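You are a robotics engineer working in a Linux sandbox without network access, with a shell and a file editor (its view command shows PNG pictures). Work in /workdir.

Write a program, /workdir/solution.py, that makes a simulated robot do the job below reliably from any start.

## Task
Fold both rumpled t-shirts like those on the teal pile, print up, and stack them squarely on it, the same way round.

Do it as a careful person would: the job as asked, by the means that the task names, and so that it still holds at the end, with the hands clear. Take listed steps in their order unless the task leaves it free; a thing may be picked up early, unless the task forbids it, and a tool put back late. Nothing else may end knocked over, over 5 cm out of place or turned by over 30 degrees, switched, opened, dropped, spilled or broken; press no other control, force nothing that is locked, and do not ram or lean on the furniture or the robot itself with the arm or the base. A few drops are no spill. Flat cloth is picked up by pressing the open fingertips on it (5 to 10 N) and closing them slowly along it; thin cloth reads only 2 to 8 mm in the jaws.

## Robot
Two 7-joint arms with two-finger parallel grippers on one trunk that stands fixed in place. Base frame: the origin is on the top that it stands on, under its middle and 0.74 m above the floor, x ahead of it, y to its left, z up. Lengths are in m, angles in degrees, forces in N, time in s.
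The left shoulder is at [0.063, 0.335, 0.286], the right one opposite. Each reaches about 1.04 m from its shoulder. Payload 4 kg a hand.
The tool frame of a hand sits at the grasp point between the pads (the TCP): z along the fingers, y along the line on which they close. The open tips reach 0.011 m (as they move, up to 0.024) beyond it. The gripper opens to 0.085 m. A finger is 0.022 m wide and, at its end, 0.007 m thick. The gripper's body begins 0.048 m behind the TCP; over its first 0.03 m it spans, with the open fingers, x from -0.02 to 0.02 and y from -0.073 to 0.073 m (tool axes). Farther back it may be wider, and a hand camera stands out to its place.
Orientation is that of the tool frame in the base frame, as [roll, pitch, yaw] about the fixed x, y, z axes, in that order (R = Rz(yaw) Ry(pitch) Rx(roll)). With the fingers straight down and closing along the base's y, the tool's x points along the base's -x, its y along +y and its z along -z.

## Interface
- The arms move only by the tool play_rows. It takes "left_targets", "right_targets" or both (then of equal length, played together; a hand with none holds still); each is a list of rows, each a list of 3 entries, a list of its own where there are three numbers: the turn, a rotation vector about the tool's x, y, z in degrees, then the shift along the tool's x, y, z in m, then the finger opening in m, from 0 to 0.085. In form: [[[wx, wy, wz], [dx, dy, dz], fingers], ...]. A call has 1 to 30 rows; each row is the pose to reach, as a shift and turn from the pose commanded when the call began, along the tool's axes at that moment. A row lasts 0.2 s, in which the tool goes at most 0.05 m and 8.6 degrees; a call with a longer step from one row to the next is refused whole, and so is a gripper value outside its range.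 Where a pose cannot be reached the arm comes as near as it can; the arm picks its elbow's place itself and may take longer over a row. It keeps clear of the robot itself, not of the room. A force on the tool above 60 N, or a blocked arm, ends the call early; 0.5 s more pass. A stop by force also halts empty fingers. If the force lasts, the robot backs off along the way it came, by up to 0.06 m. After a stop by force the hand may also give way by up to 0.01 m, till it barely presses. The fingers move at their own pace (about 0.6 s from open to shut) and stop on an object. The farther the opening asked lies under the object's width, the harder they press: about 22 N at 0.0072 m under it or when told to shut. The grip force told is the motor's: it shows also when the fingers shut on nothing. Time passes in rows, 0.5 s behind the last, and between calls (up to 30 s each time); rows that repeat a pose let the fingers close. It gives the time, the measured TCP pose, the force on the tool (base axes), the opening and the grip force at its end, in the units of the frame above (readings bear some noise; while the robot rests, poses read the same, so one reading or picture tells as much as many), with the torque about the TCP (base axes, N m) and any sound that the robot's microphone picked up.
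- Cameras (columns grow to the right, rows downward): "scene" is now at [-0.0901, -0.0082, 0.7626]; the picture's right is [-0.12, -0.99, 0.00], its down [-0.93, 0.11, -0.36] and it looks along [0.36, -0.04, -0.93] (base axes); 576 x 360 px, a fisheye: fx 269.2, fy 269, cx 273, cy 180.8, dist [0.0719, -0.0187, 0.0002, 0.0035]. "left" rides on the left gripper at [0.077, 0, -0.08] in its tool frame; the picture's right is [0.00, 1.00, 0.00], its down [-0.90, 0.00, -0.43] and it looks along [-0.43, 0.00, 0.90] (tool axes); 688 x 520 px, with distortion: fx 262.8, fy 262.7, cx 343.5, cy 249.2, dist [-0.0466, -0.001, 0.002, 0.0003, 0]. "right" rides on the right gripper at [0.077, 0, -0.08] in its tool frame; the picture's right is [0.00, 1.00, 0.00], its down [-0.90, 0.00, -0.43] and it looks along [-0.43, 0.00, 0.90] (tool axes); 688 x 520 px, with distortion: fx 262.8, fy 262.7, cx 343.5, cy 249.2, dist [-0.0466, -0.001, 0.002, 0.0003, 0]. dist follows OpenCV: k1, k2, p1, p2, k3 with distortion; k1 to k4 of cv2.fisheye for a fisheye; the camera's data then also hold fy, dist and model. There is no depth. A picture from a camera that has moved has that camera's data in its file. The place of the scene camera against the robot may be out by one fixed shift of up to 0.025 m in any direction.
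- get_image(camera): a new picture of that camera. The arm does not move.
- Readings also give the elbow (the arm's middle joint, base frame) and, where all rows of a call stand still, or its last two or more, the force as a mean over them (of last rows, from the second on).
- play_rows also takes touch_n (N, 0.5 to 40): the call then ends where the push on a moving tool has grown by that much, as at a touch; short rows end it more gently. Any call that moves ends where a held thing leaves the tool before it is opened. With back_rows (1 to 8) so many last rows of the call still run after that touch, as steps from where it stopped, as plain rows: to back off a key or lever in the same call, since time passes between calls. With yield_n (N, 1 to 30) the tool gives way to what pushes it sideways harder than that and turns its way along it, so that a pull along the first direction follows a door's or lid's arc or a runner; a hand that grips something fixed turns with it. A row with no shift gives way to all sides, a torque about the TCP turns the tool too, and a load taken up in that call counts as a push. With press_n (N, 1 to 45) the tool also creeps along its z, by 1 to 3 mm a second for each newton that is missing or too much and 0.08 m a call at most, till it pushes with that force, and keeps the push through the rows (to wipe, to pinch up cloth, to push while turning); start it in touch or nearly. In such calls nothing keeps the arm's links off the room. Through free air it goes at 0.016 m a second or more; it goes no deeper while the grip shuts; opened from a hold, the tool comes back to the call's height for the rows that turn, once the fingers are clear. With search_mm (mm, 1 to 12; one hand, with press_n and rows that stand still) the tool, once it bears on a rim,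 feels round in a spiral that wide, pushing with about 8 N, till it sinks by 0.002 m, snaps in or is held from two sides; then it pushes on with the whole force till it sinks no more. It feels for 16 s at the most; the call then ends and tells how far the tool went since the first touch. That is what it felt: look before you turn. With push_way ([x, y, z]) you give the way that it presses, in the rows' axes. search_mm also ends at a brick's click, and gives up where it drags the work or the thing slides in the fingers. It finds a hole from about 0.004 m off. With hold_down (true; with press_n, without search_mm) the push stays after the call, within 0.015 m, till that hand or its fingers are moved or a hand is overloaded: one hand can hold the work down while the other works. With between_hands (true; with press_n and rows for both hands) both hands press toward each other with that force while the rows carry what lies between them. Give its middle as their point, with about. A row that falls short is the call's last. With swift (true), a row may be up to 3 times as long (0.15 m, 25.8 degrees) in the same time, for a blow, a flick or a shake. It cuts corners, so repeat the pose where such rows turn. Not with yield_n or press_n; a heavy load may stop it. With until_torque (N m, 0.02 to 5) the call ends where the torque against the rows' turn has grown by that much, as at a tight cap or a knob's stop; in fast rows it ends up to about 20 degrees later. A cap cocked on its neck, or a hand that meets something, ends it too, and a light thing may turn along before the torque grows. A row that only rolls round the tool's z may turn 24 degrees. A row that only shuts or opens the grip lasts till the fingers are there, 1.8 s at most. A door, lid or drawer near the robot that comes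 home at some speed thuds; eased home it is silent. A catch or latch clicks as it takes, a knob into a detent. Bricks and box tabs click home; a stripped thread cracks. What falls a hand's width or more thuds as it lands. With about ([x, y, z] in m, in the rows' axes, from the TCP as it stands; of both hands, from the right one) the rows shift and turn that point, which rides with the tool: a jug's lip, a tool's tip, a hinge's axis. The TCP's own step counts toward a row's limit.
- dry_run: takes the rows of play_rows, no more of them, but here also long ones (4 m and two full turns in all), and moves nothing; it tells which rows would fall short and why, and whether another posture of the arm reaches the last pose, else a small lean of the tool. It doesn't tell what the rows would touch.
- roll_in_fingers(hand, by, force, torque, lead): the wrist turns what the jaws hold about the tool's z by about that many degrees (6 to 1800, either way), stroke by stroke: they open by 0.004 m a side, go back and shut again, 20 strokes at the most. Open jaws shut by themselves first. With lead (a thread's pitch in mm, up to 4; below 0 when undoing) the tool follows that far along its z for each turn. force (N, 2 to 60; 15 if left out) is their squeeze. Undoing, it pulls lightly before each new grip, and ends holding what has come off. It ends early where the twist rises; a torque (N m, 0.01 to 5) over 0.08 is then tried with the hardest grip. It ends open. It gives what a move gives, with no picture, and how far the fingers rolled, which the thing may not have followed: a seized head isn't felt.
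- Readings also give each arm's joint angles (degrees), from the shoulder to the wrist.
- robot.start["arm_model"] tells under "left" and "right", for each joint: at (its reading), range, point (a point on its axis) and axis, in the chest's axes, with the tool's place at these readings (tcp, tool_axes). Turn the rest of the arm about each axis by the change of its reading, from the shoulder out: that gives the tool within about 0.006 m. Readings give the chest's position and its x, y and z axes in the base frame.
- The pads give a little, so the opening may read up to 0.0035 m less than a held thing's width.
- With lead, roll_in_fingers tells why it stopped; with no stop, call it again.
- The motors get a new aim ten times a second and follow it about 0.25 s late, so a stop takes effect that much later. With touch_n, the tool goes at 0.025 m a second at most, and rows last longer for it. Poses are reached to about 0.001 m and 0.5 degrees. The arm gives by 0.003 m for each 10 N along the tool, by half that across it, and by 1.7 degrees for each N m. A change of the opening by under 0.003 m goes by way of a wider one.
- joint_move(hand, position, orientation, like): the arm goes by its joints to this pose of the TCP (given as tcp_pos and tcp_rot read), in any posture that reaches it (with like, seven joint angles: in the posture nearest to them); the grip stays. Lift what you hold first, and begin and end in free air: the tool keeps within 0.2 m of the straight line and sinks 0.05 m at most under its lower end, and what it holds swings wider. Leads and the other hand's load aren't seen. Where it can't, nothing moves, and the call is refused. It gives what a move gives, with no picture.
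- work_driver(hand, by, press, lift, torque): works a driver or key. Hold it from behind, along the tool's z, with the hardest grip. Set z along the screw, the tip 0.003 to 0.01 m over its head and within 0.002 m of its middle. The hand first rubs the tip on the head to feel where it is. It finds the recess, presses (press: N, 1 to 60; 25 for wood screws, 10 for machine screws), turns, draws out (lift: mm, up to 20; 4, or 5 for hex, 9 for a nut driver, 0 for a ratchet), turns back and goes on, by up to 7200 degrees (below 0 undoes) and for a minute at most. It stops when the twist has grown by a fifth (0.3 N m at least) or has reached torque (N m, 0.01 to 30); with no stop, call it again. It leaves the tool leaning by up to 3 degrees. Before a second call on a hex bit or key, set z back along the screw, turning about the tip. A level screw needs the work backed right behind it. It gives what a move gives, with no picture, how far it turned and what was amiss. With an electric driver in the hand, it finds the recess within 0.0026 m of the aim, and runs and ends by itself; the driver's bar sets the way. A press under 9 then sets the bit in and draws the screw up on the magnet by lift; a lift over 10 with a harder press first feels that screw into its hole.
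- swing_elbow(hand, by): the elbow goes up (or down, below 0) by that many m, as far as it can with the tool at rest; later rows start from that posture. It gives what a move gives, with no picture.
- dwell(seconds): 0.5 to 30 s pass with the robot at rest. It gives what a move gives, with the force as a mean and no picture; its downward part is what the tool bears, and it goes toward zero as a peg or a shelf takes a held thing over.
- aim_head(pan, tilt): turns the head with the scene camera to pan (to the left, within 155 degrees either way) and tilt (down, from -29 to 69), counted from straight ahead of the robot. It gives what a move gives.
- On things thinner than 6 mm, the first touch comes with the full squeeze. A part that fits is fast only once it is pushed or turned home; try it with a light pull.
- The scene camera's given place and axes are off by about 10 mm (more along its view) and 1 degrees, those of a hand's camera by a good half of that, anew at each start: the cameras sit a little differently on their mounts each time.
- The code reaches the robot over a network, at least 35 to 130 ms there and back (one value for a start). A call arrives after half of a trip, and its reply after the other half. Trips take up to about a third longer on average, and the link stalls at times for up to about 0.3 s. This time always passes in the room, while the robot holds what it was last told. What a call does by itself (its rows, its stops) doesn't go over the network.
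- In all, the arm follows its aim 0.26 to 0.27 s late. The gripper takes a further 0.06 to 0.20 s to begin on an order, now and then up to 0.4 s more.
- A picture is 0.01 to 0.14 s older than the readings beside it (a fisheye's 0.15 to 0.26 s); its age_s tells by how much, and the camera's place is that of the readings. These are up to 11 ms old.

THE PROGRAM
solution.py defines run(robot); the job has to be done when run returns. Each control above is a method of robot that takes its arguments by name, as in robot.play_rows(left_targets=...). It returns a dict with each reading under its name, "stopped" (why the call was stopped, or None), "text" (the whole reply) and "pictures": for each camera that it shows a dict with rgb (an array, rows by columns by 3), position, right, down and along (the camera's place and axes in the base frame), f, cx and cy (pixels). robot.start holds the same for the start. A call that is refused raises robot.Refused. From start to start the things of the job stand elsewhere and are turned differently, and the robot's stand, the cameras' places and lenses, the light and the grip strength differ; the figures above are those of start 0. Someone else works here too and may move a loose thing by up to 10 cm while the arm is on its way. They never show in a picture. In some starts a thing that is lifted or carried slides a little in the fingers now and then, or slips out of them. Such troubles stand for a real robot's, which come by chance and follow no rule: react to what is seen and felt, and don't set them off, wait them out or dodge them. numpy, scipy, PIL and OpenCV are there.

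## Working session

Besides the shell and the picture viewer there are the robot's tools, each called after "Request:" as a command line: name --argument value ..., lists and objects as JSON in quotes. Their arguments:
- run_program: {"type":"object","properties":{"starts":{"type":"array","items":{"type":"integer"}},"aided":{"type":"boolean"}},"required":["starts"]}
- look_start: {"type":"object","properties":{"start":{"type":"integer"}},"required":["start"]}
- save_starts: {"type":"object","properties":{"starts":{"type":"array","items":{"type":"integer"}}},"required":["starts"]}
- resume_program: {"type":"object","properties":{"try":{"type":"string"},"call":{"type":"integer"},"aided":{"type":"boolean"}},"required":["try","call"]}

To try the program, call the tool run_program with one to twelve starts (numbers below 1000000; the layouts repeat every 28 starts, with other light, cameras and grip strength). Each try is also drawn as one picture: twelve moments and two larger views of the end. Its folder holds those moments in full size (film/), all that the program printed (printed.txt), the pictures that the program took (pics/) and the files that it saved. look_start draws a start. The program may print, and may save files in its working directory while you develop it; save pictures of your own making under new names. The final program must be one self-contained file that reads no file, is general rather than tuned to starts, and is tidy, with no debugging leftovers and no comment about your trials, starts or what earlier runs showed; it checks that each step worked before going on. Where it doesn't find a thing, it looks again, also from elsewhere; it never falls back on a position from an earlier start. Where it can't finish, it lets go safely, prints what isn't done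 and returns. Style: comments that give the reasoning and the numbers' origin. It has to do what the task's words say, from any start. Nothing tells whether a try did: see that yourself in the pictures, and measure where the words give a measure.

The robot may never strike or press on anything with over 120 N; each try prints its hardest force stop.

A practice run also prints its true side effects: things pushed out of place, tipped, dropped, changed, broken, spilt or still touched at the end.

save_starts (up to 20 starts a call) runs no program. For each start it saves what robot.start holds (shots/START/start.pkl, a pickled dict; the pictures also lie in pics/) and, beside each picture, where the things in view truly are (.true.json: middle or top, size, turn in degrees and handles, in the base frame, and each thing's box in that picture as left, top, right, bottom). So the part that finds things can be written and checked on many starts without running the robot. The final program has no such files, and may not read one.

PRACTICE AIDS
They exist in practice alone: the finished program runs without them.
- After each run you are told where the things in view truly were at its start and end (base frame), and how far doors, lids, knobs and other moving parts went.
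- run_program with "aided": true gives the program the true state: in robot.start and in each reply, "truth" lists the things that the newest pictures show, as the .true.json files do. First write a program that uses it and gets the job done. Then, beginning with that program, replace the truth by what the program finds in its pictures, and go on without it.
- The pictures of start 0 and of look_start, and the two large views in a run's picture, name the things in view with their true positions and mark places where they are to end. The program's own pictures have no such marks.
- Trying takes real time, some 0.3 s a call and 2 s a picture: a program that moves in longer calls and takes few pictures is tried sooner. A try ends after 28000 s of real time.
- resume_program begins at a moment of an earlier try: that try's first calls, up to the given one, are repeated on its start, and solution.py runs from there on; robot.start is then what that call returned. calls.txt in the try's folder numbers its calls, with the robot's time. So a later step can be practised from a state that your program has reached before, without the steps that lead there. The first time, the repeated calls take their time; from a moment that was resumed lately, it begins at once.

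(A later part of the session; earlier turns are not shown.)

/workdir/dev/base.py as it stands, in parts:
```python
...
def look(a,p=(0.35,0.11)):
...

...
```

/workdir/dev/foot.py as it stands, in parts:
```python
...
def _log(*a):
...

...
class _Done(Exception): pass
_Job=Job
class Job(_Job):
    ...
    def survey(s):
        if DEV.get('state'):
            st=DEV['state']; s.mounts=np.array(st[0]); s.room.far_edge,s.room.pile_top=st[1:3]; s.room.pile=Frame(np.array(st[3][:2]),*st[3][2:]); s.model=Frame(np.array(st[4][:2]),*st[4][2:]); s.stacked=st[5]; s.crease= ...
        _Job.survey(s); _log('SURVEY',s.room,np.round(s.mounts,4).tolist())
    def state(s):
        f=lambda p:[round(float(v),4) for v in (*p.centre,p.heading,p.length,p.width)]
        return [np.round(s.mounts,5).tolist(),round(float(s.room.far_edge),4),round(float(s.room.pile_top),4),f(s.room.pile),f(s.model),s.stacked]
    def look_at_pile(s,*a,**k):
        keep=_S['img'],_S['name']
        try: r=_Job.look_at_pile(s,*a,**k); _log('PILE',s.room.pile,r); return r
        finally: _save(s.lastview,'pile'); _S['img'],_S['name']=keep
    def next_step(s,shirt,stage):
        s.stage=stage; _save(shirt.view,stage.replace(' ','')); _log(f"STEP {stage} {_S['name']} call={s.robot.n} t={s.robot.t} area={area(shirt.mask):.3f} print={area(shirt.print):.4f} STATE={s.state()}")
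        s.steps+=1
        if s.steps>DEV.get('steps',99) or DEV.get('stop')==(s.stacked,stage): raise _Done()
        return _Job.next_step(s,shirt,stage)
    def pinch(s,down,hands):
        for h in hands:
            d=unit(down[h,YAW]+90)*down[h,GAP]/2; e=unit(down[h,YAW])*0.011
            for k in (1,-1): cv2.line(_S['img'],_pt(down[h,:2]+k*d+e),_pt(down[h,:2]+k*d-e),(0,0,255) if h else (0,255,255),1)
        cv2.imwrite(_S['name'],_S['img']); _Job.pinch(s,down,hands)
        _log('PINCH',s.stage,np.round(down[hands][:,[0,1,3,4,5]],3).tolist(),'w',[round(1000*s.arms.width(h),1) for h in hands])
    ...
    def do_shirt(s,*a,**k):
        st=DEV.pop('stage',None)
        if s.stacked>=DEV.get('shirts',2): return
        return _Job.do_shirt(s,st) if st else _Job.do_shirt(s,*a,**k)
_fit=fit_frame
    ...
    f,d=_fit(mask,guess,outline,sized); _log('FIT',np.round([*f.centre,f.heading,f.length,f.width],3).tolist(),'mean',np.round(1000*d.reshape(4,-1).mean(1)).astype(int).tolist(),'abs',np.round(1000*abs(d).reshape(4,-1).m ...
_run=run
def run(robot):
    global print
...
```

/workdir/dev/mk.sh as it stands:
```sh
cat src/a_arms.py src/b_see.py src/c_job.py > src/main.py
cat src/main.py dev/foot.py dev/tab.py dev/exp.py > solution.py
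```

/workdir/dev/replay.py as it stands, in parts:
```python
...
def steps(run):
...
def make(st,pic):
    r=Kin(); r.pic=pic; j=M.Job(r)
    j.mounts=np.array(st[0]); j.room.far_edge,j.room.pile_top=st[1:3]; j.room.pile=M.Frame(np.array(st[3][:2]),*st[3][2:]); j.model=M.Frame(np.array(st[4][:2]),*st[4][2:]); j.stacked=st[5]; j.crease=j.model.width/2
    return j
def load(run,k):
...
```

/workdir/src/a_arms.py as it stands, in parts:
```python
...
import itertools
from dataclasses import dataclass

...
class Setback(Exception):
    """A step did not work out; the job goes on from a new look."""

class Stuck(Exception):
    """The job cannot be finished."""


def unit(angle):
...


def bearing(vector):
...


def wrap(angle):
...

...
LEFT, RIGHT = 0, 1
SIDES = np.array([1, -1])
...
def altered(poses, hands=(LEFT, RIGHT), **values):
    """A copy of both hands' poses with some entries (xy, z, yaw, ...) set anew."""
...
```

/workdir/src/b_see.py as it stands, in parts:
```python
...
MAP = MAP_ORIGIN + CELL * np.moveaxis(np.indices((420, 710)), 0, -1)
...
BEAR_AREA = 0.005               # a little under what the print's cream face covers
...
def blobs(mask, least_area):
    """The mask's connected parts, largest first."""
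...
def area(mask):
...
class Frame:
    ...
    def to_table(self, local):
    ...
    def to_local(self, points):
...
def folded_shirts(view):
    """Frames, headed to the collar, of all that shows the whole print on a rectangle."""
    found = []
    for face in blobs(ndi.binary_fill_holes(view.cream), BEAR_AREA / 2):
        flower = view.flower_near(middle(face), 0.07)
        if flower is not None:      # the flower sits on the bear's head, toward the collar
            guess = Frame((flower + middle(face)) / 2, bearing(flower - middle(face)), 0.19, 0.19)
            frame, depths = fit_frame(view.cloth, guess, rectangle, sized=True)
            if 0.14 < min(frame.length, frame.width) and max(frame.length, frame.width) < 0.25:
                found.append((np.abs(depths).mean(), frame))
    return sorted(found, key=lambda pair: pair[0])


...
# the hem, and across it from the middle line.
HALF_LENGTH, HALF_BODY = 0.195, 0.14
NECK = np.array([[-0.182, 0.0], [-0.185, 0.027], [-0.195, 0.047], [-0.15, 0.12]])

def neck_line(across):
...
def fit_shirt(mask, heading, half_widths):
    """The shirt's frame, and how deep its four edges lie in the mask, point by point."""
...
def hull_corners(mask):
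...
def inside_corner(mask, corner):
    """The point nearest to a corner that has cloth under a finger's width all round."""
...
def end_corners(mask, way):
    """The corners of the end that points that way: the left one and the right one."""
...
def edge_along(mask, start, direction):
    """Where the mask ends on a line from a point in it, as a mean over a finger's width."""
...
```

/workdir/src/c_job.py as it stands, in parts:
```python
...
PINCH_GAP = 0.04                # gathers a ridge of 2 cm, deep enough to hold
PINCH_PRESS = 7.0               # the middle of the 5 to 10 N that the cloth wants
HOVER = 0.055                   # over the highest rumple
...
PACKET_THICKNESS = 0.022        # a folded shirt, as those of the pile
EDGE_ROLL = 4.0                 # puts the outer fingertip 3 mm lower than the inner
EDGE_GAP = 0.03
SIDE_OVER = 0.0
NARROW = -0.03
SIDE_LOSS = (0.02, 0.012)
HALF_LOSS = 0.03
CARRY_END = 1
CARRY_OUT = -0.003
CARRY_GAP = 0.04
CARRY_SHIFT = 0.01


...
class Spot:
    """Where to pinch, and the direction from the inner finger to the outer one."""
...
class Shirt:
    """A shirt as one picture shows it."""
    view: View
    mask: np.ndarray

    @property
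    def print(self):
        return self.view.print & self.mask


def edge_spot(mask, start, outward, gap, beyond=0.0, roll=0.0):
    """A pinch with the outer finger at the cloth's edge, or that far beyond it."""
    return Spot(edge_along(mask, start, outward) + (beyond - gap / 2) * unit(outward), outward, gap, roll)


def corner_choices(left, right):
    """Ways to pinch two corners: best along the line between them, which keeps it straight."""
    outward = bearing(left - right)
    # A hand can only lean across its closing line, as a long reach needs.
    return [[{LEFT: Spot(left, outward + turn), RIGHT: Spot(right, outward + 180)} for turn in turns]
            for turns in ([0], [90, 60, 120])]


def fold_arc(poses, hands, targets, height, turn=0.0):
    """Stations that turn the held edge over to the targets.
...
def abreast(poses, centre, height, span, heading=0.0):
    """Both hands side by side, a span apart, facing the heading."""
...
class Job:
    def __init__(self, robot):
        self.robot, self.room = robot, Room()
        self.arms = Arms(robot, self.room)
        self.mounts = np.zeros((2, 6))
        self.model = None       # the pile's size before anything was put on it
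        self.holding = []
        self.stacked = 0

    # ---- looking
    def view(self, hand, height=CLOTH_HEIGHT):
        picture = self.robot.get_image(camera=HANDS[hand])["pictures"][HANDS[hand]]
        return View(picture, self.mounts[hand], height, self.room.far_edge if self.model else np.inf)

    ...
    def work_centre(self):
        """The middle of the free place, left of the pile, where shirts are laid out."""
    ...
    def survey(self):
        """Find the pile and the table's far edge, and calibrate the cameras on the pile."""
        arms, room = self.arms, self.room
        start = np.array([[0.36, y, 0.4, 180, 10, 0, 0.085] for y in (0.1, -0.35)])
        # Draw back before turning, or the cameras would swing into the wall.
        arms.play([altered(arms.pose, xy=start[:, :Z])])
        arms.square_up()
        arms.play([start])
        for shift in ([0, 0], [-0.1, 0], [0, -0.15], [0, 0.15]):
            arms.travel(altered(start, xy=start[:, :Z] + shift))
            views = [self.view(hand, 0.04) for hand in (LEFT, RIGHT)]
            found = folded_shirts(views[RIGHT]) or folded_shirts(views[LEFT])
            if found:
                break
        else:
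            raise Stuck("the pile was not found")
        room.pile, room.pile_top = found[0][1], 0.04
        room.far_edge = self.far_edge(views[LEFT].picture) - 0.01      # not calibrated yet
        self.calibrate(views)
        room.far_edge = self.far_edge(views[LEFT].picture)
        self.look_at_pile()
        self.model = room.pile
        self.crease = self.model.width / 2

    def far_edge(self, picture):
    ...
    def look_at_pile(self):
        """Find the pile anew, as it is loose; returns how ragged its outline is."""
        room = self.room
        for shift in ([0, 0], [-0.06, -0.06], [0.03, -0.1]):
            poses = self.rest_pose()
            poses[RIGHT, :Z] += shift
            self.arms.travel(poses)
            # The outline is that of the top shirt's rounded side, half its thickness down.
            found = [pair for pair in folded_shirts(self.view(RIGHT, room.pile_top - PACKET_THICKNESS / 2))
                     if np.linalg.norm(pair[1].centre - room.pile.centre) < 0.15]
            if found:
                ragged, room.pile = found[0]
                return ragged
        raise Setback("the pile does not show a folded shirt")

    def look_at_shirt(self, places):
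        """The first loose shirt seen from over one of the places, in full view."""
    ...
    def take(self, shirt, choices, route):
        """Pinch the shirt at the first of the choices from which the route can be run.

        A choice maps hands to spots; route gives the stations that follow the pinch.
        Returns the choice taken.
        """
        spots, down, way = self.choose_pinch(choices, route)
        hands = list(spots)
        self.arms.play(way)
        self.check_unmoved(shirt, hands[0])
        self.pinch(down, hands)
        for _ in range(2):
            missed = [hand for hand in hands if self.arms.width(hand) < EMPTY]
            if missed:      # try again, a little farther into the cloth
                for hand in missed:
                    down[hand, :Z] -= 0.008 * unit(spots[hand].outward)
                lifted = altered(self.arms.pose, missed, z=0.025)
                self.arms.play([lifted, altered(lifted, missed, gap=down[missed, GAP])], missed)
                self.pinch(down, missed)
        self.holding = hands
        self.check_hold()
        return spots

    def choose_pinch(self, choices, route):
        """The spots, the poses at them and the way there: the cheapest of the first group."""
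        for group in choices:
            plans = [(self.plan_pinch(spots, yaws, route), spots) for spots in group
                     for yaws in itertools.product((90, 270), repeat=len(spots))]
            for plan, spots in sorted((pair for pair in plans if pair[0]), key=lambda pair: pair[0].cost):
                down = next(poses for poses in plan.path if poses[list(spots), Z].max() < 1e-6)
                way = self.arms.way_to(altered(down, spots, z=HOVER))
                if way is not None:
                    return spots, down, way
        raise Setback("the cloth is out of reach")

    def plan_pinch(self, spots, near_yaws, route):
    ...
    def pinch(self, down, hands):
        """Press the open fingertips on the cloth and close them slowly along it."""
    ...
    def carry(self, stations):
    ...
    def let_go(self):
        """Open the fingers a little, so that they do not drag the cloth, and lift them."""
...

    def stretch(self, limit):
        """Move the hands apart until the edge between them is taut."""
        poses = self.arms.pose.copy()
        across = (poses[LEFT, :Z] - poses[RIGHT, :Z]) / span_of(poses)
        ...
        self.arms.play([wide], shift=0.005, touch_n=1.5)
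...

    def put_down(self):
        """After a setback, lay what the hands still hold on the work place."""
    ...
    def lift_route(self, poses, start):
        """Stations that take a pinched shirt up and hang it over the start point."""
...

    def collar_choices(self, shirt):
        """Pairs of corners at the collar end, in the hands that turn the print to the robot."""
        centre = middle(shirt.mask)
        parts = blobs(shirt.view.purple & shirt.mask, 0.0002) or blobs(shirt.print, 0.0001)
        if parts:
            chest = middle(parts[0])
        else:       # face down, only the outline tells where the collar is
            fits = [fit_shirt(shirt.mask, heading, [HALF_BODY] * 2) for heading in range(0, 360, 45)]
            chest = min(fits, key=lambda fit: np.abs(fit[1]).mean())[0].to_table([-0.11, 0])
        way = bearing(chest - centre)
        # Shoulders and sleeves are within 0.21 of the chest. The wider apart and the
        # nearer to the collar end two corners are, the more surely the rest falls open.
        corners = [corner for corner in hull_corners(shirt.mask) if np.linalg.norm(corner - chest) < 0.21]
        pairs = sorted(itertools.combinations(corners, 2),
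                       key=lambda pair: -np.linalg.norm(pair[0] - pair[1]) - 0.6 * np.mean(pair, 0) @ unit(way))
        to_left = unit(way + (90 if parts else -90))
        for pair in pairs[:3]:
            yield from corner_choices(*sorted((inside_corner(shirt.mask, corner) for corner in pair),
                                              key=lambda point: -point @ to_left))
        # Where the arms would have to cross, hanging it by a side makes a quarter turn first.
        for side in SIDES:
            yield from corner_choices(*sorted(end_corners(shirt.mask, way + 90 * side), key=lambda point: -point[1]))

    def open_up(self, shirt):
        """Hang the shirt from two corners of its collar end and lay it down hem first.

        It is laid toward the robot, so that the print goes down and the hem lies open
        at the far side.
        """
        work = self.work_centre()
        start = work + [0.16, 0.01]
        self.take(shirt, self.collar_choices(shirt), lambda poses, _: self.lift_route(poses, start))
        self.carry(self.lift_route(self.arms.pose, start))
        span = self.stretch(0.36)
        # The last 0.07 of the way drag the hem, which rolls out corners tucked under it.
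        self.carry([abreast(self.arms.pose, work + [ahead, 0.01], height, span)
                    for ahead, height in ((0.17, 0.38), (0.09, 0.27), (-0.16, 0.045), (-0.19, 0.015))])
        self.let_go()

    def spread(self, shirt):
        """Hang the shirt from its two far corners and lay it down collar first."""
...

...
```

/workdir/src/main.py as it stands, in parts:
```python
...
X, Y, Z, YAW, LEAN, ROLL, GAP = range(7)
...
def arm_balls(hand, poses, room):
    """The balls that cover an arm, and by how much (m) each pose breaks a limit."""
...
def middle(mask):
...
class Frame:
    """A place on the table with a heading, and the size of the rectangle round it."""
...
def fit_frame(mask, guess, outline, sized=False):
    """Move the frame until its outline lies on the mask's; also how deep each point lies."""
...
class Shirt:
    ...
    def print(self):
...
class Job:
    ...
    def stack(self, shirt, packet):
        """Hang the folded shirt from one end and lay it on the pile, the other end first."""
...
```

```bash
cd /workdir && cat > /tmp/d8.py <<'EOF'
import sys; sys.path[:0]=['dev','src']
from replay import *
from main import *
import main as M
M.CARRY_END=-1
for run in ('015_start8','015_start1','015_start0','015_start9','015_start5','015_start12','015_start24'):
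    k=[i for i,s in enumerate(steps(run)) if s[0]=='folded'][0]
    j,sh,_=load(run,k)
    packet,_=fit_frame(sh.mask,Frame(middle(sh.mask),0,.18,.17),rectangle,sized=True)
    orig=M.plan_leans
    def spy(st,room,**k):
        p=orig(st,room,**k)
        if 'keep_first' in k:
            ex=[[arm_balls(h,p.path[i,h],room)[1] for h in (0,1)] for i in range(len(p.path))]; ex=np.array(ex); i=ex.sum(1).argmax()
            print('  ',p.path[0,:,YAW].round(),'cost %.0f ex %.3f'%(p.cost,p.excess),'row',i,len(ex),ex[i].round(3),p.path[i,:,:5].round(2).tolist(),'maxlean',abs(p.path[:,:,LEAN]).max(0))
        return p
    M.plan_leans=spy
    print(run,packet)
    try: j.check_unmoved=lambda *a:None; j.stack(sh,packet)
    except Setback as e: print('  SETBACK',e)
    M.plan_leans=orig
EOF
python3 /tmp/d8.py
```

```text
015_start8 Frame(centre=array([0.48969593, 0.07046465]), heading=np.float64(5.400606474638964), length=np.float64(0.1893023772233224), width=np.float64(0.20992368222684415))
   [95. 95.] cost 20 ex 0.007 row 10 28 [0.    0.007] [[0.57, 0.16, 0.24, 95.4, 15.0], [0.58, -0.0, 0.24, 95.4, 15.0]] maxlean [15. 15.]
   [ 95. 275.] cost 29 ex 0.007 row 10 28 [0.    0.007] [[0.57, 0.16, 0.24, 95.4, 30.0], [0.58, -0.0, 0.24, 275.4, -15.0]] maxlean [30. 20.]
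   [275.  95.] cost 19 ex 0.007 row 10 28 [0.    0.007] [[0.57, 0.16, 0.24, 275.4, -10.0], [0.58, -0.0, 0.24, 95.4, 15.0]] maxlean [15. 20.]
   [275. 275.] cost 19 ex 0.007 row 10 28 [0.    0.007] [[0.57, 0.16, 0.24, 275.4, -10.0], [0.58, -0.0, 0.24, 275.4, -15.0]] maxlean [15. 20.]
  SETBACK the cloth is out of reach
015_start1 Frame(centre=array([0.47330096, 0.08368475]), heading=np.float64(-0.36682285373262064), length=np.float64(0.1848141934547784), width=np.float64(0.17019736745008976))
   [90. 90.] cost 4 ex 0.000 row 0 28 [0. 0.] [[0.4, 0.15, 0.06, 89.63, 5.0], [0.41, 0.02, 0.06, 89.63, -10.0]] maxlean [10. 10.]
   [ 90. 270.] cost 20 ex 0.000 row 0 28 [0. 0.] [[0.4, 0.15, 0.06, 89.63, 20.0], [0.41, 0.02, 0.06, 269.63, 20.0]] maxlean [20. 25.]
   [270.  90.] cost 1 ex 0.000 row 0 28 [0. 0.] [[0.4, 0.15, 0.06, 269.63, -5.0], [0.41, 0.02, 0.06, 89.63, 0.0]] maxlean [5. 0.]
   [270. 270.] cost 4 ex 0.000 row 0 28 [0. 0.] [[0.4, 0.15, 0.06, 269.63, -10.0], [0.41, 0.02, 0.06, 269.63, 5.0]] maxlean [10. 10.]
015_start0 Frame(centre=array([0.488209  , 0.08417536]), heading=np.float64(5.256128808638696), length=np.float64(0.18582938574222338), width=np.float64(0.17860458161322942))
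   [95. 95.] cost 26 ex 0.008 row 10 28 [0.    0.008] [[0.57, 0.16, 0.24, 95.26, 20.0], [0.58, 0.02, 0.24, 95.26, 10.0]] maxlean [20. 10.]
   [ 95. 275.] cost 42 ex 0.008 row 10 28 [0.    0.008] [[0.57, 0.16, 0.24, 95.26, 40.0], [0.58, 0.02, 0.24, 275.26, -10.0]] maxlean [40. 20.]
   [275.  95.] cost 22 ex 0.008 row 10 28 [0.    0.008] [[0.57, 0.16, 0.24, 275.26, -10.0], [0.58, 0.02, 0.24, 95.26, 10.0]] maxlean [15. 15.]
   [275. 275.] cost 25 ex 0.008 row 10 28 [0.    0.008] [[0.57, 0.16, 0.24, 275.26, -20.0], [0.58, 0.02, 0.24, 275.26, -10.0]] maxlean [20. 15.]
  SETBACK the cloth is out of reach
015_start9 Frame(centre=array([0.43114261, 0.07559   ]), heading=np.float64(2.6057903952911103), length=np.float64(0.18481514578128228), width=np.float64(0.18796924399127857))
   [93. 93.] cost 1 ex 0.000 row 0 28 [0. 0.] [[0.36, 0.14, 0.06, 92.61, 5.0], [0.37, 0.0, 0.06, 92.61, -5.0]] maxlean [5. 5.]
   [ 93. 273.] cost 13 ex 0.000 row 0 28 [0. 0.] [[0.36, 0.14, 0.06, 92.61, 15.0], [0.37, 0.0, 0.06, 272.61, 15.0]] maxlean [20. 15.]
   [273.  93.] cost 0 ex 0.000 row 0 28 [0. 0.] [[0.36, 0.14, 0.06, 272.61, 0.0], [0.37, 0.0, 0.06, 92.61, 0.0]] maxlean [5. 0.]
   [273. 273.] cost 1 ex 0.000 row 0 28 [0. 0.] [[0.36, 0.14, 0.06, 272.61, -5.0], [0.37, 0.0, 0.06, 272.61, 5.0]] maxlean [5. 5.]
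015_start5 Frame(centre=array([0.48314683, 0.11416228]), heading=np.float64(-2.219794558378503), length=np.float64(0.18791549775548924), width=np.float64(0.19945901803819796))
   [88. 88.] cost 7 ex 0.003 row 10 28 [0.003 0.   ] [[0.57, 0.19, 0.23, 87.78, -5.0], [0.56, 0.03, 0.23, 87.78, -5.0]] maxlean [5. 5.]
   [ 88. 268.] cost 18 ex 0.004 row 10 28 [0.004 0.   ] [[0.57, 0.19, 0.23, 87.78, 5.0], [0.56, 0.03, 0.23, 267.78, 20.0]] maxlean [15. 20.]
   [268.  88.] cost 7 ex 0.003 row 10 28 [0.003 0.   ] [[0.57, 0.19, 0.23, 267.78, 5.0], [0.56, 0.03, 0.23, 87.78, 0.0]] maxlean [5. 0.]
   [268. 268.] cost 7 ex 0.003 row 10 28 [0.003 0.   ] [[0.57, 0.19, 0.23, 267.78, 5.0], [0.56, 0.03, 0.23, 267.78, 5.0]] maxlean [5. 5.]
015_start12 Frame(centre=array([0.48216562, 0.09403149]), heading=np.float64(1.6147569873578145), length=np.float64(0.18923060474927583), width=np.float64(0.16012331199986665))
   [92. 92.] cost 8 ex 0.001 row 10 29 [0.    0.001] [[0.56, 0.15, 0.24, 91.61, 15.0], [0.57, 0.04, 0.24, 91.61, -5.0]] maxlean [15. 10.]
   [ 92. 272.] cost 27 ex 0.001 row 10 29 [0.    0.001] [[0.56, 0.15, 0.24, 91.61, 25.0], [0.57, 0.04, 0.24, 271.61, 20.0]] maxlean [25. 25.]
   [272.  92.] cost 1 ex 0.000 row 10 29 [0. 0.] [[0.56, 0.15, 0.24, 271.61, -5.0], [0.57, 0.04, 0.24, 91.61, 0.0]] maxlean [5. 0.]
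   [272. 272.] cost 8 ex 0.001 row 10 29 [0.    0.001] [[0.56, 0.15, 0.24, 271.61, -15.0], [0.57, 0.04, 0.24, 271.61, 5.0]] maxlean [15. 10.]
015_start24 Frame(centre=array([0.47616529, 0.06988047]), heading=np.float64(6.803207981652296), length=np.float64(0.1860485561580503), width=np.float64(0.1841268892459441))
   [97. 97.] cost 5 ex 0.000 row 10 28 [0. 0.] [[0.55, 0.15, 0.23, 96.8, 20.0], [0.57, 0.01, 0.23, 96.8, 10.0]] maxlean [20. 10.]
   [ 97. 277.] cost 21 ex 0.000 row 10 28 [0. 0.] [[0.55, 0.15, 0.23, 96.8, 35.0], [0.57, 0.01, 0.23, 276.8, -10.0]] maxlean [35. 20.]
   [277.  97.] cost 2 ex 0.000 row 10 28 [0. 0.] [[0.55, 0.15, 0.23, 276.8, -10.0], [0.57, 0.01, 0.23, 96.8, 10.0]] maxlean [10. 10.]
   [277. 277.] cost 4 ex 0.000 row 10 28 [0. 0.] [[0.55, 0.15, 0.23, 276.8, -15.0], [0.57, 0.01, 0.23, 276.8, -10.0]] maxlean [15. 10.]
```

```bash
cd /workdir && cp src/c_job.py /tmp/c_job_015.py && python3 - <<'EOF'
import re
s=open('src/c_job.py').read()
def rep(a,b,n=1):
    global s
    assert s.count(a)==n,(a,s.count(a)); s=s.replace(a,b)

rep('''EDGE_ROLL = 4.0                 # puts the outer fingertip 3 mm lower than the inner
EDGE_GAP = 0.03
SIDE_OVER = 0.0
NARROW = -0.03
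SIDE_LOSS = (0.02, 0.012)
HALF_LOSS = 0.03
CARRY_END = 1
CARRY_OUT = -0.003
CARRY_GAP = 0.04
CARRY_SHIFT = 0.01
''','''PINCH_PULL = 0.01               # how far a pinch draws the cloth behind it in
MOST_AIRINGS = 5                # sideways hangs, before a tucked sleeve is left as it is
MOST_STEPS = 30                 # for one shirt, which needs 8 when all goes well
''')
rep('''PINCH_PRESS = 7.0 ''','''EDGE_GAP = 0.03                 # for folding a side in, which needs less of a hold
PINCH_PRESS = 7.0 ''')

rep('''    @property
    def print(self):
        return self.view.print & self.mask
''','''    @property
    def print(self):
        return self.view.print & self.mask


@dataclass
class Progress:
    """What has been done to the shirt in hand, as far as a picture cannot tell."""
    stage: str = "rumpled"      # then open, flat, folded, stacked
    sides_in: frozenset = frozenset()
    airings: int = 0
''')

rep('''def corner_choices(''','''def side_edges(mask, frame, side):
    """The points of one side's edge at the sleeve and just short of the hem."""
    local = frame.to_local(MAP[mask]) * [1, side]
    upper = local[local[:, 0] < 0]
    sleeve = np.clip(upper[upper[:, 1] > upper[:, 1].max() - 0.025, 0].mean(), -0.12, -0.04)
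    return np.array([edge_along(mask, frame.to_table([along, 0]), frame.heading + 90 * side)
                     for along in (sleeve, HALF_LENGTH - 0.02)])


def sleeve_share(mask, frame, side):
    """How much of a sleeve stands out beside the body, from 0 to about 1."""
    along, across = (frame.to_local(MAP[mask]) * [1, side]).T
    return area((along < 0.03) & (across > HALF_BODY + 0.005)) / SLEEVE_AREA


def corner_choices(''')

rep('''        self.model = None       # the pile's size before anything was put on it
        self.holding = []
        self.stacked = 0
''','''        self.top = None         # the pile's top shirt when it was last seen
        self.holding = []
        self.setbacks = 0       # since the last step that worked
        self.stacked = 0
        self.faults = []
''')
rep("self.room.far_edge if self.model else np.inf","self.room.far_edge if self.top else np.inf")
rep('''        self.look_at_pile()
        self.model = room.pile
        self.crease = self.model.width / 2
''','''        room.pile = self.top = self.look_at_pile()
''')
rep('''        """Find the pile anew, as it is loose; returns how ragged its outline is."""
''','''        """The frame of the pile's top shirt."""
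''')
rep('''            found = [pair for pair in folded_shirts(self.view(RIGHT, room.pile_top - PACKET_THICKNESS / 2))
                     if np.linalg.norm(pair[1].centre - room.pile.centre) < 0.15]
            if found:
                ragged, room.pile = found[0]
                return ragged
        raise Setback("the pile does not show a folded shirt")
''','''            for top in folded_shirts(self.view(RIGHT, room.pile_top - PACKET_THICKNESS / 2)):
                if np.linalg.norm(top.centre - room.pile.centre) < 0.13:    # it may be moved by 0.1
                    return top
        raise Setback("the pile does not show a folded shirt")

    def track_pile(self):
        """Move the pile's frame as its top shirt has moved since the last look.

        So both shirts are aimed at the pile as it was given, and errors do not add up.
        """
        pile, before, self.top = self.room.pile, self.top, self.look_at_pile()
        pile.centre = self.top.to_table(before.to_local(pile.centre))
        pile.heading += wrap(self.top.heading - before.heading)
''')
rep('''        room.pile = self.top = self.look_at_pile()
''','''        self.top = self.look_at_pile()
        room.pile = replace(self.top)
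''')
rep("room.pile, room.pile_top = found[0][1], 0.04","room.pile, room.pile_top = found[0], 0.04")

rep('''        spots, down, way = self.choose_pinch(choices, route)
''','''        # After a setback the next best way is tried.
        ways = list(itertools.islice(self.pinch_ways(choices, route), self.setbacks + 1))
        if not ways:
            raise OutOfReach("the cloth is out of reach")
        spots, down, way = ways[-1]
''')
rep('''    def choose_pinch(self, choices, route):
        """The spots, the poses at them and the way there: the cheapest of the first group."""
''','''    def pinch_ways(self, choices, route):
        """Spots, the poses at them and the way there: group by group, the cheapest first."""
''')
rep('''                    return spots, down, way
        raise Setback("the cloth is out of reach")
''','''                    yield spots, down, way
''')

a=s.index('    def collar_choices'); b=s.index('    def open_up')
s=s[:a]+'''    def collar_choices(self, shirt):
        """Pairs of corners at the collar end, in the hands that turn the print to the robot."""
        centre = middle(shirt.mask)
        parts = blobs(shirt.view.purple & shirt.mask, 0.0002) or blobs(shirt.print, 0.0001)
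        # Face down, only the outline tells where the collar is; in doubt it is toward
        # the robot, where every laying puts it.
        headings = [bearing(centre - middle(parts[0]))] if parts else range(0, 360, 45)
        frame, depths = min((fit_shirt(shirt.mask, heading, [HALF_BODY] * 2) for heading in headings),
                            key=lambda fit: np.abs(fit[1]).mean() - 0.004 * unit(fit[0].heading)[0])
        chest = middle(parts[0]) if parts else frame.to_table([-0.11, 0])
        way = bearing(chest - centre)
        # Shoulders and sleeves are within 0.21 of the chest. The wider apart and the
        # nearer to the collar end two corners are, the more surely the rest falls open.
        corners = [corner for corner in hull_corners(shirt.mask) if np.linalg.norm(corner - chest) < 0.21]
        pairs = sorted(itertools.combinations(corners, 2),
                       key=lambda pair: -np.linalg.norm(pair[0] - pair[1]) - 0.6 * np.mean(pair, 0) @ unit(way))[:3]
        if np.abs(depths).mean() < 0.012:       # it lies open, so its shoulders are known
            pairs.insert(0, frame.to_table([[neck_line(HALF_BODY), side * HALF_BODY] for side in SIDES]))
        to_left = unit(way + (90 if parts else -90))
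        for pair in pairs:
            yield from corner_choices(*sorted((inside_corner(shirt.mask, corner) for corner in pair),
                                              key=lambda point: -point @ to_left))
        # Where the arms would have to cross, hanging it by a side makes a quarter turn first.
        for side in SIDES:
            yield from corner_choices(*sorted(end_corners(shirt.mask, way + 90 * side), key=lambda point: -point[1]))

    def draw_nearer(self, shirt):
        """Drag a shirt that two hands cannot reach 0.1 toward a place where they can."""
        points, pile = MAP[shirt.mask], self.room.pile
        beyond_pile = points[:, 1].mean() < pile.centre[1]
        way = bearing((pile.centre - 0.22 if beyond_pile else self.work_centre()) - points.mean(0))
        point = inside_corner(shirt.mask, points[(points @ unit(way)).argmax()])

        def route(poses, spots):
            return [altered(poses, spots, z=0.02), altered(poses, spots, xy=point + 0.1 * unit(way), z=0.02)]

        choices = [[{hand: Spot(point, way + turn)} for hand in (LEFT, RIGHT) for turn in (0, 90)]]
        self.move_cloth(shirt, choices, route)

'''+s[b:]

rep('''    def stretch(self, limit):''','''    def move_cloth(self, shirt, choices, route):
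        spots = self.take(shirt, choices, route)
        self.carry(route(self.arms.pose, spots))
        self.let_go()

    def stretch(self, limit):''')

a=s.index('    def spread(self'); 
s=s[:a]+'''    def spread(self, shirt, corners):
        """Hang the shirt from the corners of its hem and lay it down collar first."""
        work = self.work_centre()
        start = work - [0.13, 0]
        self.take(shirt, corner_choices(*corners), lambda poses, _: self.lift_route(poses, start))
        self.carry(self.lift_route(self.arms.pose, start))
        span = self.stretch(0.32)
        # The hands go a little farther ahead than they sink, which keeps the cloth smooth.
        self.carry([abreast(self.arms.pose, work + [ahead, 0], height, span)
                    for ahead, height in ((-0.21, 0.41), (-0.2, 0.35), (-0.07, 0.245), (0.135, 0.036), (0.184, 0.011))])
        self.let_go()

    def air_side(self, shirt, frame, side):
        """Hang the shirt from one side, so that the other falls open, and lay it back.

        Laid to the left it ends 0.07 beyond the work place, or it would brush the pile.
        """
        points = np.array([inside_corner(shirt.mask, edge) for edge in side_edges(shirt.mask, frame, side)])
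        goal = Frame(self.work_centre() + [0, 0.07 * (side == 1)], 0)
        held = frame.to_local(points)
        hang = side * held[:, 1] + HALF_SPAN
        # The free sleeve lands short and is dragged out; the right arm reaches to y = 0.37.
        drag = np.clip(0.37 + side * goal.centre[1] - HALF_SPAN, 0, 0.06)

        def route(poses, spots):
            def station(back, height):
                return altered(poses, spots, xy=goal.to_table(held - np.outer(back, [0, side])), z=height,
                               yaw=poses[list(spots), YAW] - frame.heading)

            return [altered(poses, spots, z=0.06), station(0.55 * hang, 0.8 * hang),
                    station(hang + drag, hang + 0.04), station(hang + drag - 0.01, hang),
                    station(hang + drag / 2 - 0.09, hang - 0.09), station(0.05, 0.035), station(0, 0.011)]

        self.move_cloth(shirt, [either_hand([Spot(point, frame.heading + turn) for point in points])
                                for turn in (0, -45, 45)], route)

    # ---- folding

    def side_moves(self, shirt, frame, side):
        """Where sleeve and hem corner stand out beyond the crease, and where they are to go."""
        crease, outward = self.room.pile.width / 2, frame.heading + 90 * side
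        moves = []
        # The bend of the fold takes up cloth: 0.012 of the body, 0.02 with the sleeve.
        for edge, bend in zip(side_edges(shirt.mask, frame, side), (0.02, 0.012)):
            spot = Spot(edge + (0.002 - EDGE_GAP / 2) * unit(outward), outward, EDGE_GAP)
            along, across = frame.to_local(spot.point)
            # What ends at the fingertips is the cloth that was under the inner finger.
            held = side * across - EDGE_GAP / 2
            if held > crease:
                moves.append((spot, frame.to_table([along, side * (2 * crease + bend - held)])))
        return moves

    def fold_side(self, shirt, moves):
        """Turn the pinched edge in over the crease."""
        spots, targets = zip(*moves)
        self.move_cloth(shirt, [either_hand(spots)],
                        lambda poses, hands: fold_arc(poses, hands, np.array(targets), 0.014))

    def fold_half(self, shirt, frame, half_width):
        """Turn the collar end over onto the hem, which brings the print on top."""
        # The hands are turned with the slope of the shoulders, the more so where the left
        # arm has to lean away from its base.
        choices = [[{hand: edge_spot(shirt.mask, frame.to_table([-0.15, side * (half_width - inset)]),
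                                     frame.heading + 180 - side * turn)
                     for hand, side, turn in zip((LEFT, RIGHT), SIDES, turns)}]
                   for inset in (0.027, 0.04) for turns in ((15, 15), (0, 0), (-15, 15), (30, 30))]

        def route(poses, spots):
            local = frame.to_local(np.array([spot.point for spot in spots.values()]))
            # The held ridge of 0.02 and the fold's bend make the end go 0.03 less far.
            local[:, 0] = -local[:, 0].mean() - 0.03
            turns = [wrap(frame.heading + 180 - spot.outward) for spot in spots.values()]
            return fold_arc(poses, spots, frame.to_table(local), 0.018, turns)

        self.move_cloth(shirt, choices, route)

    def stack(self, shirt, packet):
        """Hang the folded shirt from its crease and lay it on the pile, collar first.

        Held there it cannot come undone, and hanging smooths the collar end.
        """
        pile, top = self.room.pile, self.room.pile_top
        # A roll of 4 degrees puts the outer fingertip 3 mm lower, round the fold's bulge.
        choices = [[{hand: edge_spot(shirt.mask, packet.to_table([0, side * (packet.width / 2 - inset)]),
                                     packet.heading + 180, within=0.003, roll=4)
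                     for hand, side in enumerate(SIDES)}] for inset in (0.022, 0.035, 0.015)]

        def route(poses, spots):
            held = packet.to_local(np.array([spot.point for spot in spots.values()]))
            hang = packet.length / 2 - held[:, 0].mean() - PINCH_PULL
            clear = top + hang + 0.04

            def station(frame, back, height):
                return altered(poses, xy=frame.to_table(held + [back, 0]), z=height, roll=0,
                               yaw=poses[:, YAW] + wrap(frame.heading - packet.heading))

            stations = [station(packet, 0.03, 0.08), station(packet, 0.6 * hang, 0.85 * hang),
                        station(packet, 0.7 * hang, clear), station(pile, hang + PINCH_PULL, clear)]
            # The hands sink more slowly than they move back at first, so that the collar
            # end trails on the pile and does not buckle.
            return stations + [station(pile, hang * (1 - part) + PINCH_PULL,
                                       top + 0.012 + (hang - 0.015) * (1 - part**1.5))
                               for part in np.linspace(0, 1, 9)]

        self.move_cloth(shirt, choices, route)
        self.room.pile_top += PACKET_THICKNESS

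    # ---- one shirt from rumpled to stacked

    def as_packet(self, shirt):
        """The shirt's frame if it lies folded with the print up, else None."""
        pile = self.room.pile
        packet, depths = fit_frame(shirt.mask, Frame(middle(shirt.mask), 0, pile.length, pile.width),
                                   rectangle, sized=True)
        in_size = abs(packet.length - pile.length) < 0.04 and abs(packet.width - pile.width) < 0.05
        return packet if in_size and np.abs(depths).mean() < 0.008 and area(shirt.print) > BEAR_AREA / 2 else None

    def fold_on(self, shirt, progress):
        """The next step for a shirt that lies face down; None if it does not lie right."""
        crease = self.room.pile.width / 2
        halves = [[HALF_BODY, crease] if side in progress.sides_in else [HALF_BODY] for side in SIDES]
        frame, depths = min((fit_shirt(shirt.mask, 0, pair) for pair in itertools.product(*halves)),
                            key=lambda fit: np.abs(fit[1]).mean())
        hem, left, right, neck = depths
        if area(shirt.print) > 0.0003 or max(np.abs(hem).mean(), np.abs(neck).mean()) > 0.015:
            return None
        # A side that falls 0.015 short is doubled over or tucked under.
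        short = {side: edge.mean() < -0.015 for side, edge in zip(SIDES, (left, right))}
        if not progress.sides_in and progress.airings < MOST_AIRINGS:
            tucked = {side: short[side] or sleeve_share(shirt.mask, frame, side) < 0.7 for side in SIDES}
            astray = np.linalg.norm(frame.centre - self.work_centre()) > 0.04 or abs(frame.heading) > 10
            # The last hang is always from the right, as that ends on the work place.
            side = 1 if tucked[-1] and progress.airings < MOST_AIRINGS - 1 else -1
            if side == 1 or tucked[1] or astray:
                self.air_side(shirt, frame, side)
                return replace(progress, airings=progress.airings + 1)
        if any(short[side] for side in SIDES if side not in progress.sides_in) or min(left.mean(), right.mean()) < -0.025:
            return None
        for side in (-1, 1):
            moves = self.side_moves(shirt, frame, side)
            if moves:
                self.fold_side(shirt, moves)
                return replace(progress, sides_in=progress.sides_in | {side})
        frame.centre = frame.to_table([0, (left.mean() - right.mean()) / 2])
        self.fold_half(shirt, frame, crease + (left.mean() + right.mean()) / 2)
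        return replace(progress, stage="folded")

    def next_step(self, shirt, progress):
        """Do what the shirt's look calls for; returns the progress that should result."""
        if progress.stage == "open":
            corners = end_corners(shirt.mask, 0)
            if corners[0][1] - corners[1][1] > 0.12:    # half of a hem at the least
                self.spread(shirt, corners)
                return Progress("flat")
        if progress.stage in ("flat", "folded"):
            packet = self.as_packet(shirt)
            if packet:
                self.track_pile()
                self.stack(shirt, packet)
                return Progress("stacked")
            after = self.fold_on(shirt, replace(progress, stage="flat"))
            if after:
                return after
        try:
            self.open_up(shirt)
        except OutOfReach:
            self.draw_nearer(shirt)
            return Progress()
        return Progress("open")

    def do_shirt(self, progress):
        elsewhere = np.array([(0.18, -0.55), (0.18, 0.15), (0.45, -0.6), (0.2, -0.2)])
        for _ in range(MOST_STEPS):
            try:
                shirt = self.look_at_shirt([self.work_centre(), *elsewhere])
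                progress, self.setbacks = self.next_step(shirt, progress), 0
            except Setback as setback:
                print(f"Setback: {setback}.")
                self.setbacks += 1
                if self.setbacks % 3 == 0 or (self.holding and progress.stage == "open"):
                    progress = Progress()
                self.put_down()
            if progress.stage == "stacked":
                self.stacked += 1
                return
        raise Stuck("a shirt would not lie right")

    def check_top(self):
        """See whether the shirt just laid matches the pile, to 0.025 and 10 degrees."""
        pile, top = self.room.pile, self.look_at_pile()
        offset, turn = np.linalg.norm(top.centre - pile.centre), abs(wrap(top.heading - pile.heading))
        if offset > 0.025 or turn > 10:
            self.faults.append(f"shirt {self.stacked} lies {100 * offset:.1f} cm and {turn:.0f} degrees off the pile")
        if max(abs(top.length - pile.length), abs(top.width - pile.width)) > 0.035:
            self.faults.append(f"shirt {self.stacked} is not folded to the pile's size")
        self.top = top


def run(robot):
    job = Job(robot)
    try:
        job.survey()
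        for _ in range(2):
            job.do_shirt(Progress())
            job.check_top()
    except (Stuck, Setback, robot.Refused) as reason:
        job.faults.append(f"the work ended with {job.stacked} of 2 shirts on the pile, because {reason}")
        job.put_down()
    for fault in job.faults:
        print(f"Not done: {fault}.")
'''
rep('''def edge_spot(mask, start, outward, gap, beyond=0.0, roll=0.0):
    """A pinch with the outer finger at the cloth's edge, or that far beyond it."""
    return Spot(edge_along(mask, start, outward) + (beyond - gap / 2) * unit(outward), outward, gap, roll)
''','''def edge_spot(mask, start, outward, within=0.0, roll=0.0):
    """A pinch with the outer finger at the cloth's edge, or that far within it."""
    point = edge_along(mask, start, outward) - (within + PINCH_GAP / 2) * unit(outward)
    return Spot(point, outward, roll=roll)


def either_hand(spots):
    """All ways to share the spots out between the hands."""
    return [dict(zip(hands, spots)) for hands in itertools.permutations((LEFT, RIGHT), len(spots))]
''')
open('src/c_job.py','w').write(s)

s=open('src/b_see.py').read()
rep('''    return sorted(found, key=lambda pair: pair[0])
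''','''    return [frame for _, frame in sorted(found, key=lambda pair: pair[0])]
''')
rep('''"""Frames, headed to the collar, of all that shows the whole print on a rectangle."""''','''"""Frames, headed to the collar, of all rectangles with the print; the neatest first."""''')
rep('''HALF_LENGTH, HALF_BODY = 0.195, 0.14
''','''HALF_LENGTH, HALF_BODY, HALF_SPAN = 0.195, 0.14, 0.22
SLEEVE_AREA = 0.0056
''')
open('src/b_see.py','w').write(s)
s=open('src/a_arms.py').read()
rep("from dataclasses import dataclass","from dataclasses import dataclass, replace")
rep('''class Stuck(Exception):''','''class OutOfReach(Setback):
    """The hands cannot get to the cloth, or not on from there."""


class Stuck(Exception):''')
open('src/a_arms.py','w').write(s)

s=open('dev/foot.py').read()
rep("s.model=Frame(np.array(st[4][:2]),*st[4][2:]); s.stacked=st[5]; s.crease=s.model.width/2; return","s.top=Frame(np.array(st[4][:2]),*st[4][2:]); s.stacked=st[5]; return")
rep("f(s.model)","f(s.top)")
rep("_log('PILE',s.room.pile,r)","_log('PILE',np.round([*r.centre,r.heading,r.length,r.width],3).tolist())")
rep('''    def next_step(s,shirt,stage):
        s.stage=stage;''','''    def next_step(s,shirt,progress):
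        stage=progress.stage+'a'*progress.airings+'s'*len(progress.sides_in); _log('PROGRESS',progress)
        s.stage=stage;''')
rep("_Job.next_step(s,shirt,stage)","_Job.next_step(s,shirt,progress)")
rep('''        if s.stacked>=DEV.get('shirts',2): return
        return _Job.do_shirt(s,st) if st else _Job.do_shirt(s,*a,**k)''','''        if s.stacked>=DEV.get('shirts',2): raise _Done()
        return _Job.do_shirt(s,eval(st)) if st else _Job.do_shirt(s,*a,**k)''')
rep("_run=run\n","_ss=sleeve_share\ndef sleeve_share(m,f,side):\n    r=_ss(m,f,side); _log('SLEEVE',side,round(r,2)); return r\n_run=run\n")
open('dev/foot.py','w').write(s)
s=open('dev/replay.py').read()
rep("j.model=M.Frame(np.array(st[4][:2]),*st[4][2:]); j.stacked=st[5]; j.crease=j.model.width/2","j.top=M.Frame(np.array(st[4][:2]),*st[4][2:]); j.stacked=st[5]")
open('dev/replay.py','w').write(s)

s=open('dev/mock.py').read()
a=s.index("    def next_step(s,shirt,stage):"); b=s.index("    def pinch(s,down")
s=s[:a]+'''    def next_step(s,shirt,pr):
        t0=time.process_time(); t1=r.t; st['side']=0
        new=M.Job.next_step(s,shirt,pr); k=st['k']; w=s.work_centre(); name=new.stage
        if name=='stacked': del r.things[k]; st['k']='B'; r.things['pile']=r.things['pile'][:4]+(s.room.pile_top-.005,)
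        elif name=='folded': r.things[k]=('pile',r.things['pile'][1],0,w+[.1,0],0.01)
        elif new.sides_in: name='side'; r.things[k]=('strip' if r.things[k][0]=='one side' else 'one side',np.array([.356,.109]),0,w,.005)
        elif new.airings: name=f"air{st['side']}"; r.things[k]=('full' if st['side']<0 else 'half',np.array([.356,.109]),0,w+[0,.07*(st['side']>0)],.005)
        elif name=='rumpled': pass
        else: r.things[k]=(name,np.array([.356,.109]),0,w+([-.02,0] if name=='open' else 0),.005)
        out.append(f'{name}:{r.t-t1:.0f}s/{time.process_time()-t0:.1f}'); return new
    def air_side(s,sh,f,side): st['side']=side; M.Job.air_side(s,sh,f,side)
    J.air_side=air_side
'''+s[b:]
rep("j.do_shirt(); j.do_shirt()","j.do_shirt(M.Progress()); j.check_top(); j.do_shirt(M.Progress()); j.check_top()")
rep("{j.model.length:.3f}x{j.model.width:.3f} h={j.model.heading:.1f}","{j.top.length:.3f}x{j.top.width:.3f} h={j.top.heading:.1f}")
rep("    return S\n","""    base=S['flat'].copy(); col=np.median(base[base[...,3]>0],0); loc=M.MAP-[.356,.109]
    def sleeve(im,side):
        poly=np.array([[-.15,.12],[-.085,.23],[-.02,.195],[-.04,.13]])*[1,side]+[.356,.109]
        m=np.zeros(im.shape[:2],'u1'); cv2.fillPoly(m,[((poly-M.MAP_ORIGIN)/M.CELL)[:,::-1].round().astype('i4')],1); im[m>0]=col; return im
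    S['flat'][...,3]*=abs(loc[...,1])<.17; S['half']=sleeve(S['flat'].copy(),-1); S['full']=sleeve(S['half'].copy(),1)
    return S
""")
open('dev/mock.py','w').write(s)
EOF
cat > dev/exp.py <<'EOF'
DEV={'steps':26}
def setup(robot): pass
EOF
sh dev/mk.sh; python3 dev/mock.py "[0,5]" v
```

```text
    [[0.29, 0.27, 193.772, -5.0, 0.0], [0.34, 0.066, 193.772, 0.0, 0.0]]
    [[0.402, 0.236, 193.684, 0.0, 0.0], [0.458, 0.006, 193.684, 0.0, 0.0]]
    [[0.302, 0.244, 269.344, 5.0, 0.0], [0.556, 0.21, 269.344, 0.0, 0.0]]
    [[0.304, -0.046, 269.144, 0.0, 0.0], [0.548, 0.048, 269.144, 0.0, 0.0]]
    [[0.303, -0.121, 179.09, 0.0, 0.0], [0.557, -0.024, 179.09, 10.0, 0.0]]
    [[0.302, 0.259, 179.49, 0.0, 0.0], [0.563, 0.204, 179.49, 15.0, 0.0]]
    [[0.218, 0.154, 254.641, 5.0, 0.0], [0.214, 0.027, 104.641, -5.0, 0.0]]
    [[0.416, 0.151, 272.679, -5.0, 4.0], [0.419, 0.025, 92.679, 0.0, -4.0]]
    [[0.262, -0.478, 89.053, 25.0, 0.0], [0.258, -0.72, 179.053, 0.0, 0.0]]
    [[0.402, 0.236, 193.684, 0.0, 0.0], [0.458, 0.006, 193.684, 0.0, 0.0]]
    [[0.302, 0.242, 268.998, 0.0, 0.0], [0.556, 0.21, 268.998, 0.0, 0.0]]
    [[0.304, -0.046, 268.993, 0.0, 0.0], [0.548, 0.048, 268.993, 0.0, 0.0]]
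    [[0.302, -0.121, 178.987, 0.0, 0.0], [0.557, -0.024, 178.987, 10.0, 0.0]]
    [[0.303, 0.259, 179.321, 0.0, 0.0], [0.563, 0.205, 179.321, 15.0, 0.0]]
    [[0.218, 0.154, 254.621, 5.0, 0.0], [0.214, 0.027, 104.621, -5.0, 0.0]]
    [[0.417, 0.151, 271.887, -5.0, 4.0], [0.418, 0.025, 91.887, 0.0, -4.0]]
0 t=316 survey 22s e=[-0.2  0.1] top=0.039 edge=0.628 0.186x0.173 h=2.0 open:17s/1.0 flat:17s/0.8 air1:16s/1.7 air-1:17s/2.0 side:11s/1.1 side:11s/1.2 folded:12s/1.3 stacked:14s/1.9 open:23s/1.7 flat:17s/0.8 air1:16s/1.8 air-1:17s/2.1 side:11s/1.1 side:11s/1.0 folded:12s/1.5 stacked:14s/1.9
    [[0.214, 0.328, 207.784, -20.0, 0.0], [0.312, 0.142, 207.784, 0.0, 0.0]]
    [[0.402, 0.288, 193.57, 0.0, 0.0], [0.458, 0.056, 193.57, 0.0, 0.0]]
    [[0.304, 0.294, 269.078, 5.0, 0.0], [0.554, 0.262, 269.078, 0.0, 0.0]]
    [[0.306, 0.006, 269.071, 0.0, 0.0], [0.546, 0.098, 269.071, 0.0, 0.0]]
    [[0.302, -0.071, 179.081, 0.0, 0.0], [0.557, 0.027, 179.081, 10.0, 0.0]]
    [[0.303, 0.311, 179.314, 0.0, 0.0], [0.563, 0.257, 179.314, 15.0, 0.0]]
    [[0.217, 0.206, 254.343, 20.0, 0.0], [0.213, 0.08, 104.343, -20.0, 0.0]]
    [[0.417, 0.202, 271.667, -5.0, 4.0], [0.418, 0.076, 91.667, 0.0, -4.0]]
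    [[0.204, -0.374, 109.466, 10.0, 0.0], [0.286, -0.606, 199.466, 5.0, 0.0]]
    [[0.402, 0.288, 193.57, 0.0, 0.0], [0.458, 0.056, 193.57, 0.0, 0.0]]
    [[0.304, 0.294, 269.087, 5.0, 0.0], [0.554, 0.262, 269.087, 0.0, 0.0]]
    [[0.306, 0.006, 269.049, 0.0, 0.0], [0.55, 0.1, 269.049, 0.0, 0.0]]
    [[0.301, -0.072, 179.088, 0.0, 0.0], [0.557, 0.026, 179.088, 10.0, 0.0]]
    [[0.304, 0.311, 179.057, 0.0, 0.0], [0.564, 0.256, 179.057, 15.0, 0.0]]
    [[0.218, 0.206, 254.218, 20.0, 0.0], [0.213, 0.079, 104.218, -20.0, 0.0]]
    [[0.417, 0.202, 271.676, -5.0, 4.0], [0.418, 0.076, 91.676, 0.0, -4.0]]
5 t=315 survey 21s e=[-1.   0.8] top=0.040 edge=0.628 0.188x0.174 h=1.2 open:17s/1.0 flat:17s/0.8 air1:17s/1.8 air-1:16s/2.0 side:11s/1.2 side:11s/1.2 folded:12s/1.6 stacked:14s/1.9 open:22s/2.3 flat:17s/0.8 air1:16s/1.7 air-1:16s/2.1 side:11s/1.1 side:11s/1.2 folded:12s/1.2 stacked:14s/1.7
```

```bash
cd /workdir && cat > dev/exp.py <<'EOF'
DEV={'steps':18}
def setup(robot): pass
EOF
sh dev/mk.sh; python3 dev/mock.py "[3,9,15,26]" | cut -c1-400
```

```text
3 t=317 survey 22s e=[-1.2  0.6] top=0.042 edge=0.630 0.184x0.172 h=2.1 open:17s/1.0 flat:17s/0.9 air1:16s/1.8 air-1:17s/2.0 side:11s/1.1 side:11s/1.1 folded:12s/1.4 stacked:14s/2.0 open:22s/2.4 flat:17s/0.8 air1:16s/1.7 air-1:17s/2.0 side:11s/1.1 side:11s/1.2 folded:12s/1.5 stacked:15s/1.9
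9 t=320 survey 21s e=[-0.4 -1.7] top=0.033 edge=0.578 0.190x0.176 h=1.9 open:17s/0.9 flat:17s/1.0 air1:16s/1.9 air-1:17s/1.8 side:11s/1.2 side:11s/1.2 folded:12s/1.3 stacked:14s/2.0 open:23s/1.7 flat:17s/0.8 air1:16s/1.7 air-1:17s/1.6 side:11s/1.0 side:11s/1.1 folded:12s/1.1 stacked:14s/1.8
15 t=316 survey 22s e=[-1.1  0.4] top=0.039 edge=0.630 0.185x0.172 h=2.0 open:18s/1.0 flat:17s/1.0 air1:16s/1.7 air-1:17s/2.3 side:11s/1.2 side:11s/1.3 folded:12s/1.5 stacked:14s/2.0 open:22s/2.5 flat:17s/0.8 air1:16s/1.7 air-1:17s/2.0 side:11s/1.0 side:11s/1.0 folded:12s/1.2 stacked:14s/2.0
26 t=315 survey 21s e=[-0.2  1.3] top=0.042 edge=0.630 0.187x0.174 h=1.6 open:17s/1.2 flat:17s/1.0 air1:17s/1.9 air-1:16s/2.1 side:11s/1.2 side:11s/1.2 folded:12s/1.4 stacked:14s/1.9 open:22s/2.6 flat:17s/0.8 air1:16s/1.7 air-1:16s/1.9 side:11s/1.0 side:11s/1.1 folded:12s/1.3 stacked:15s/1.9
```

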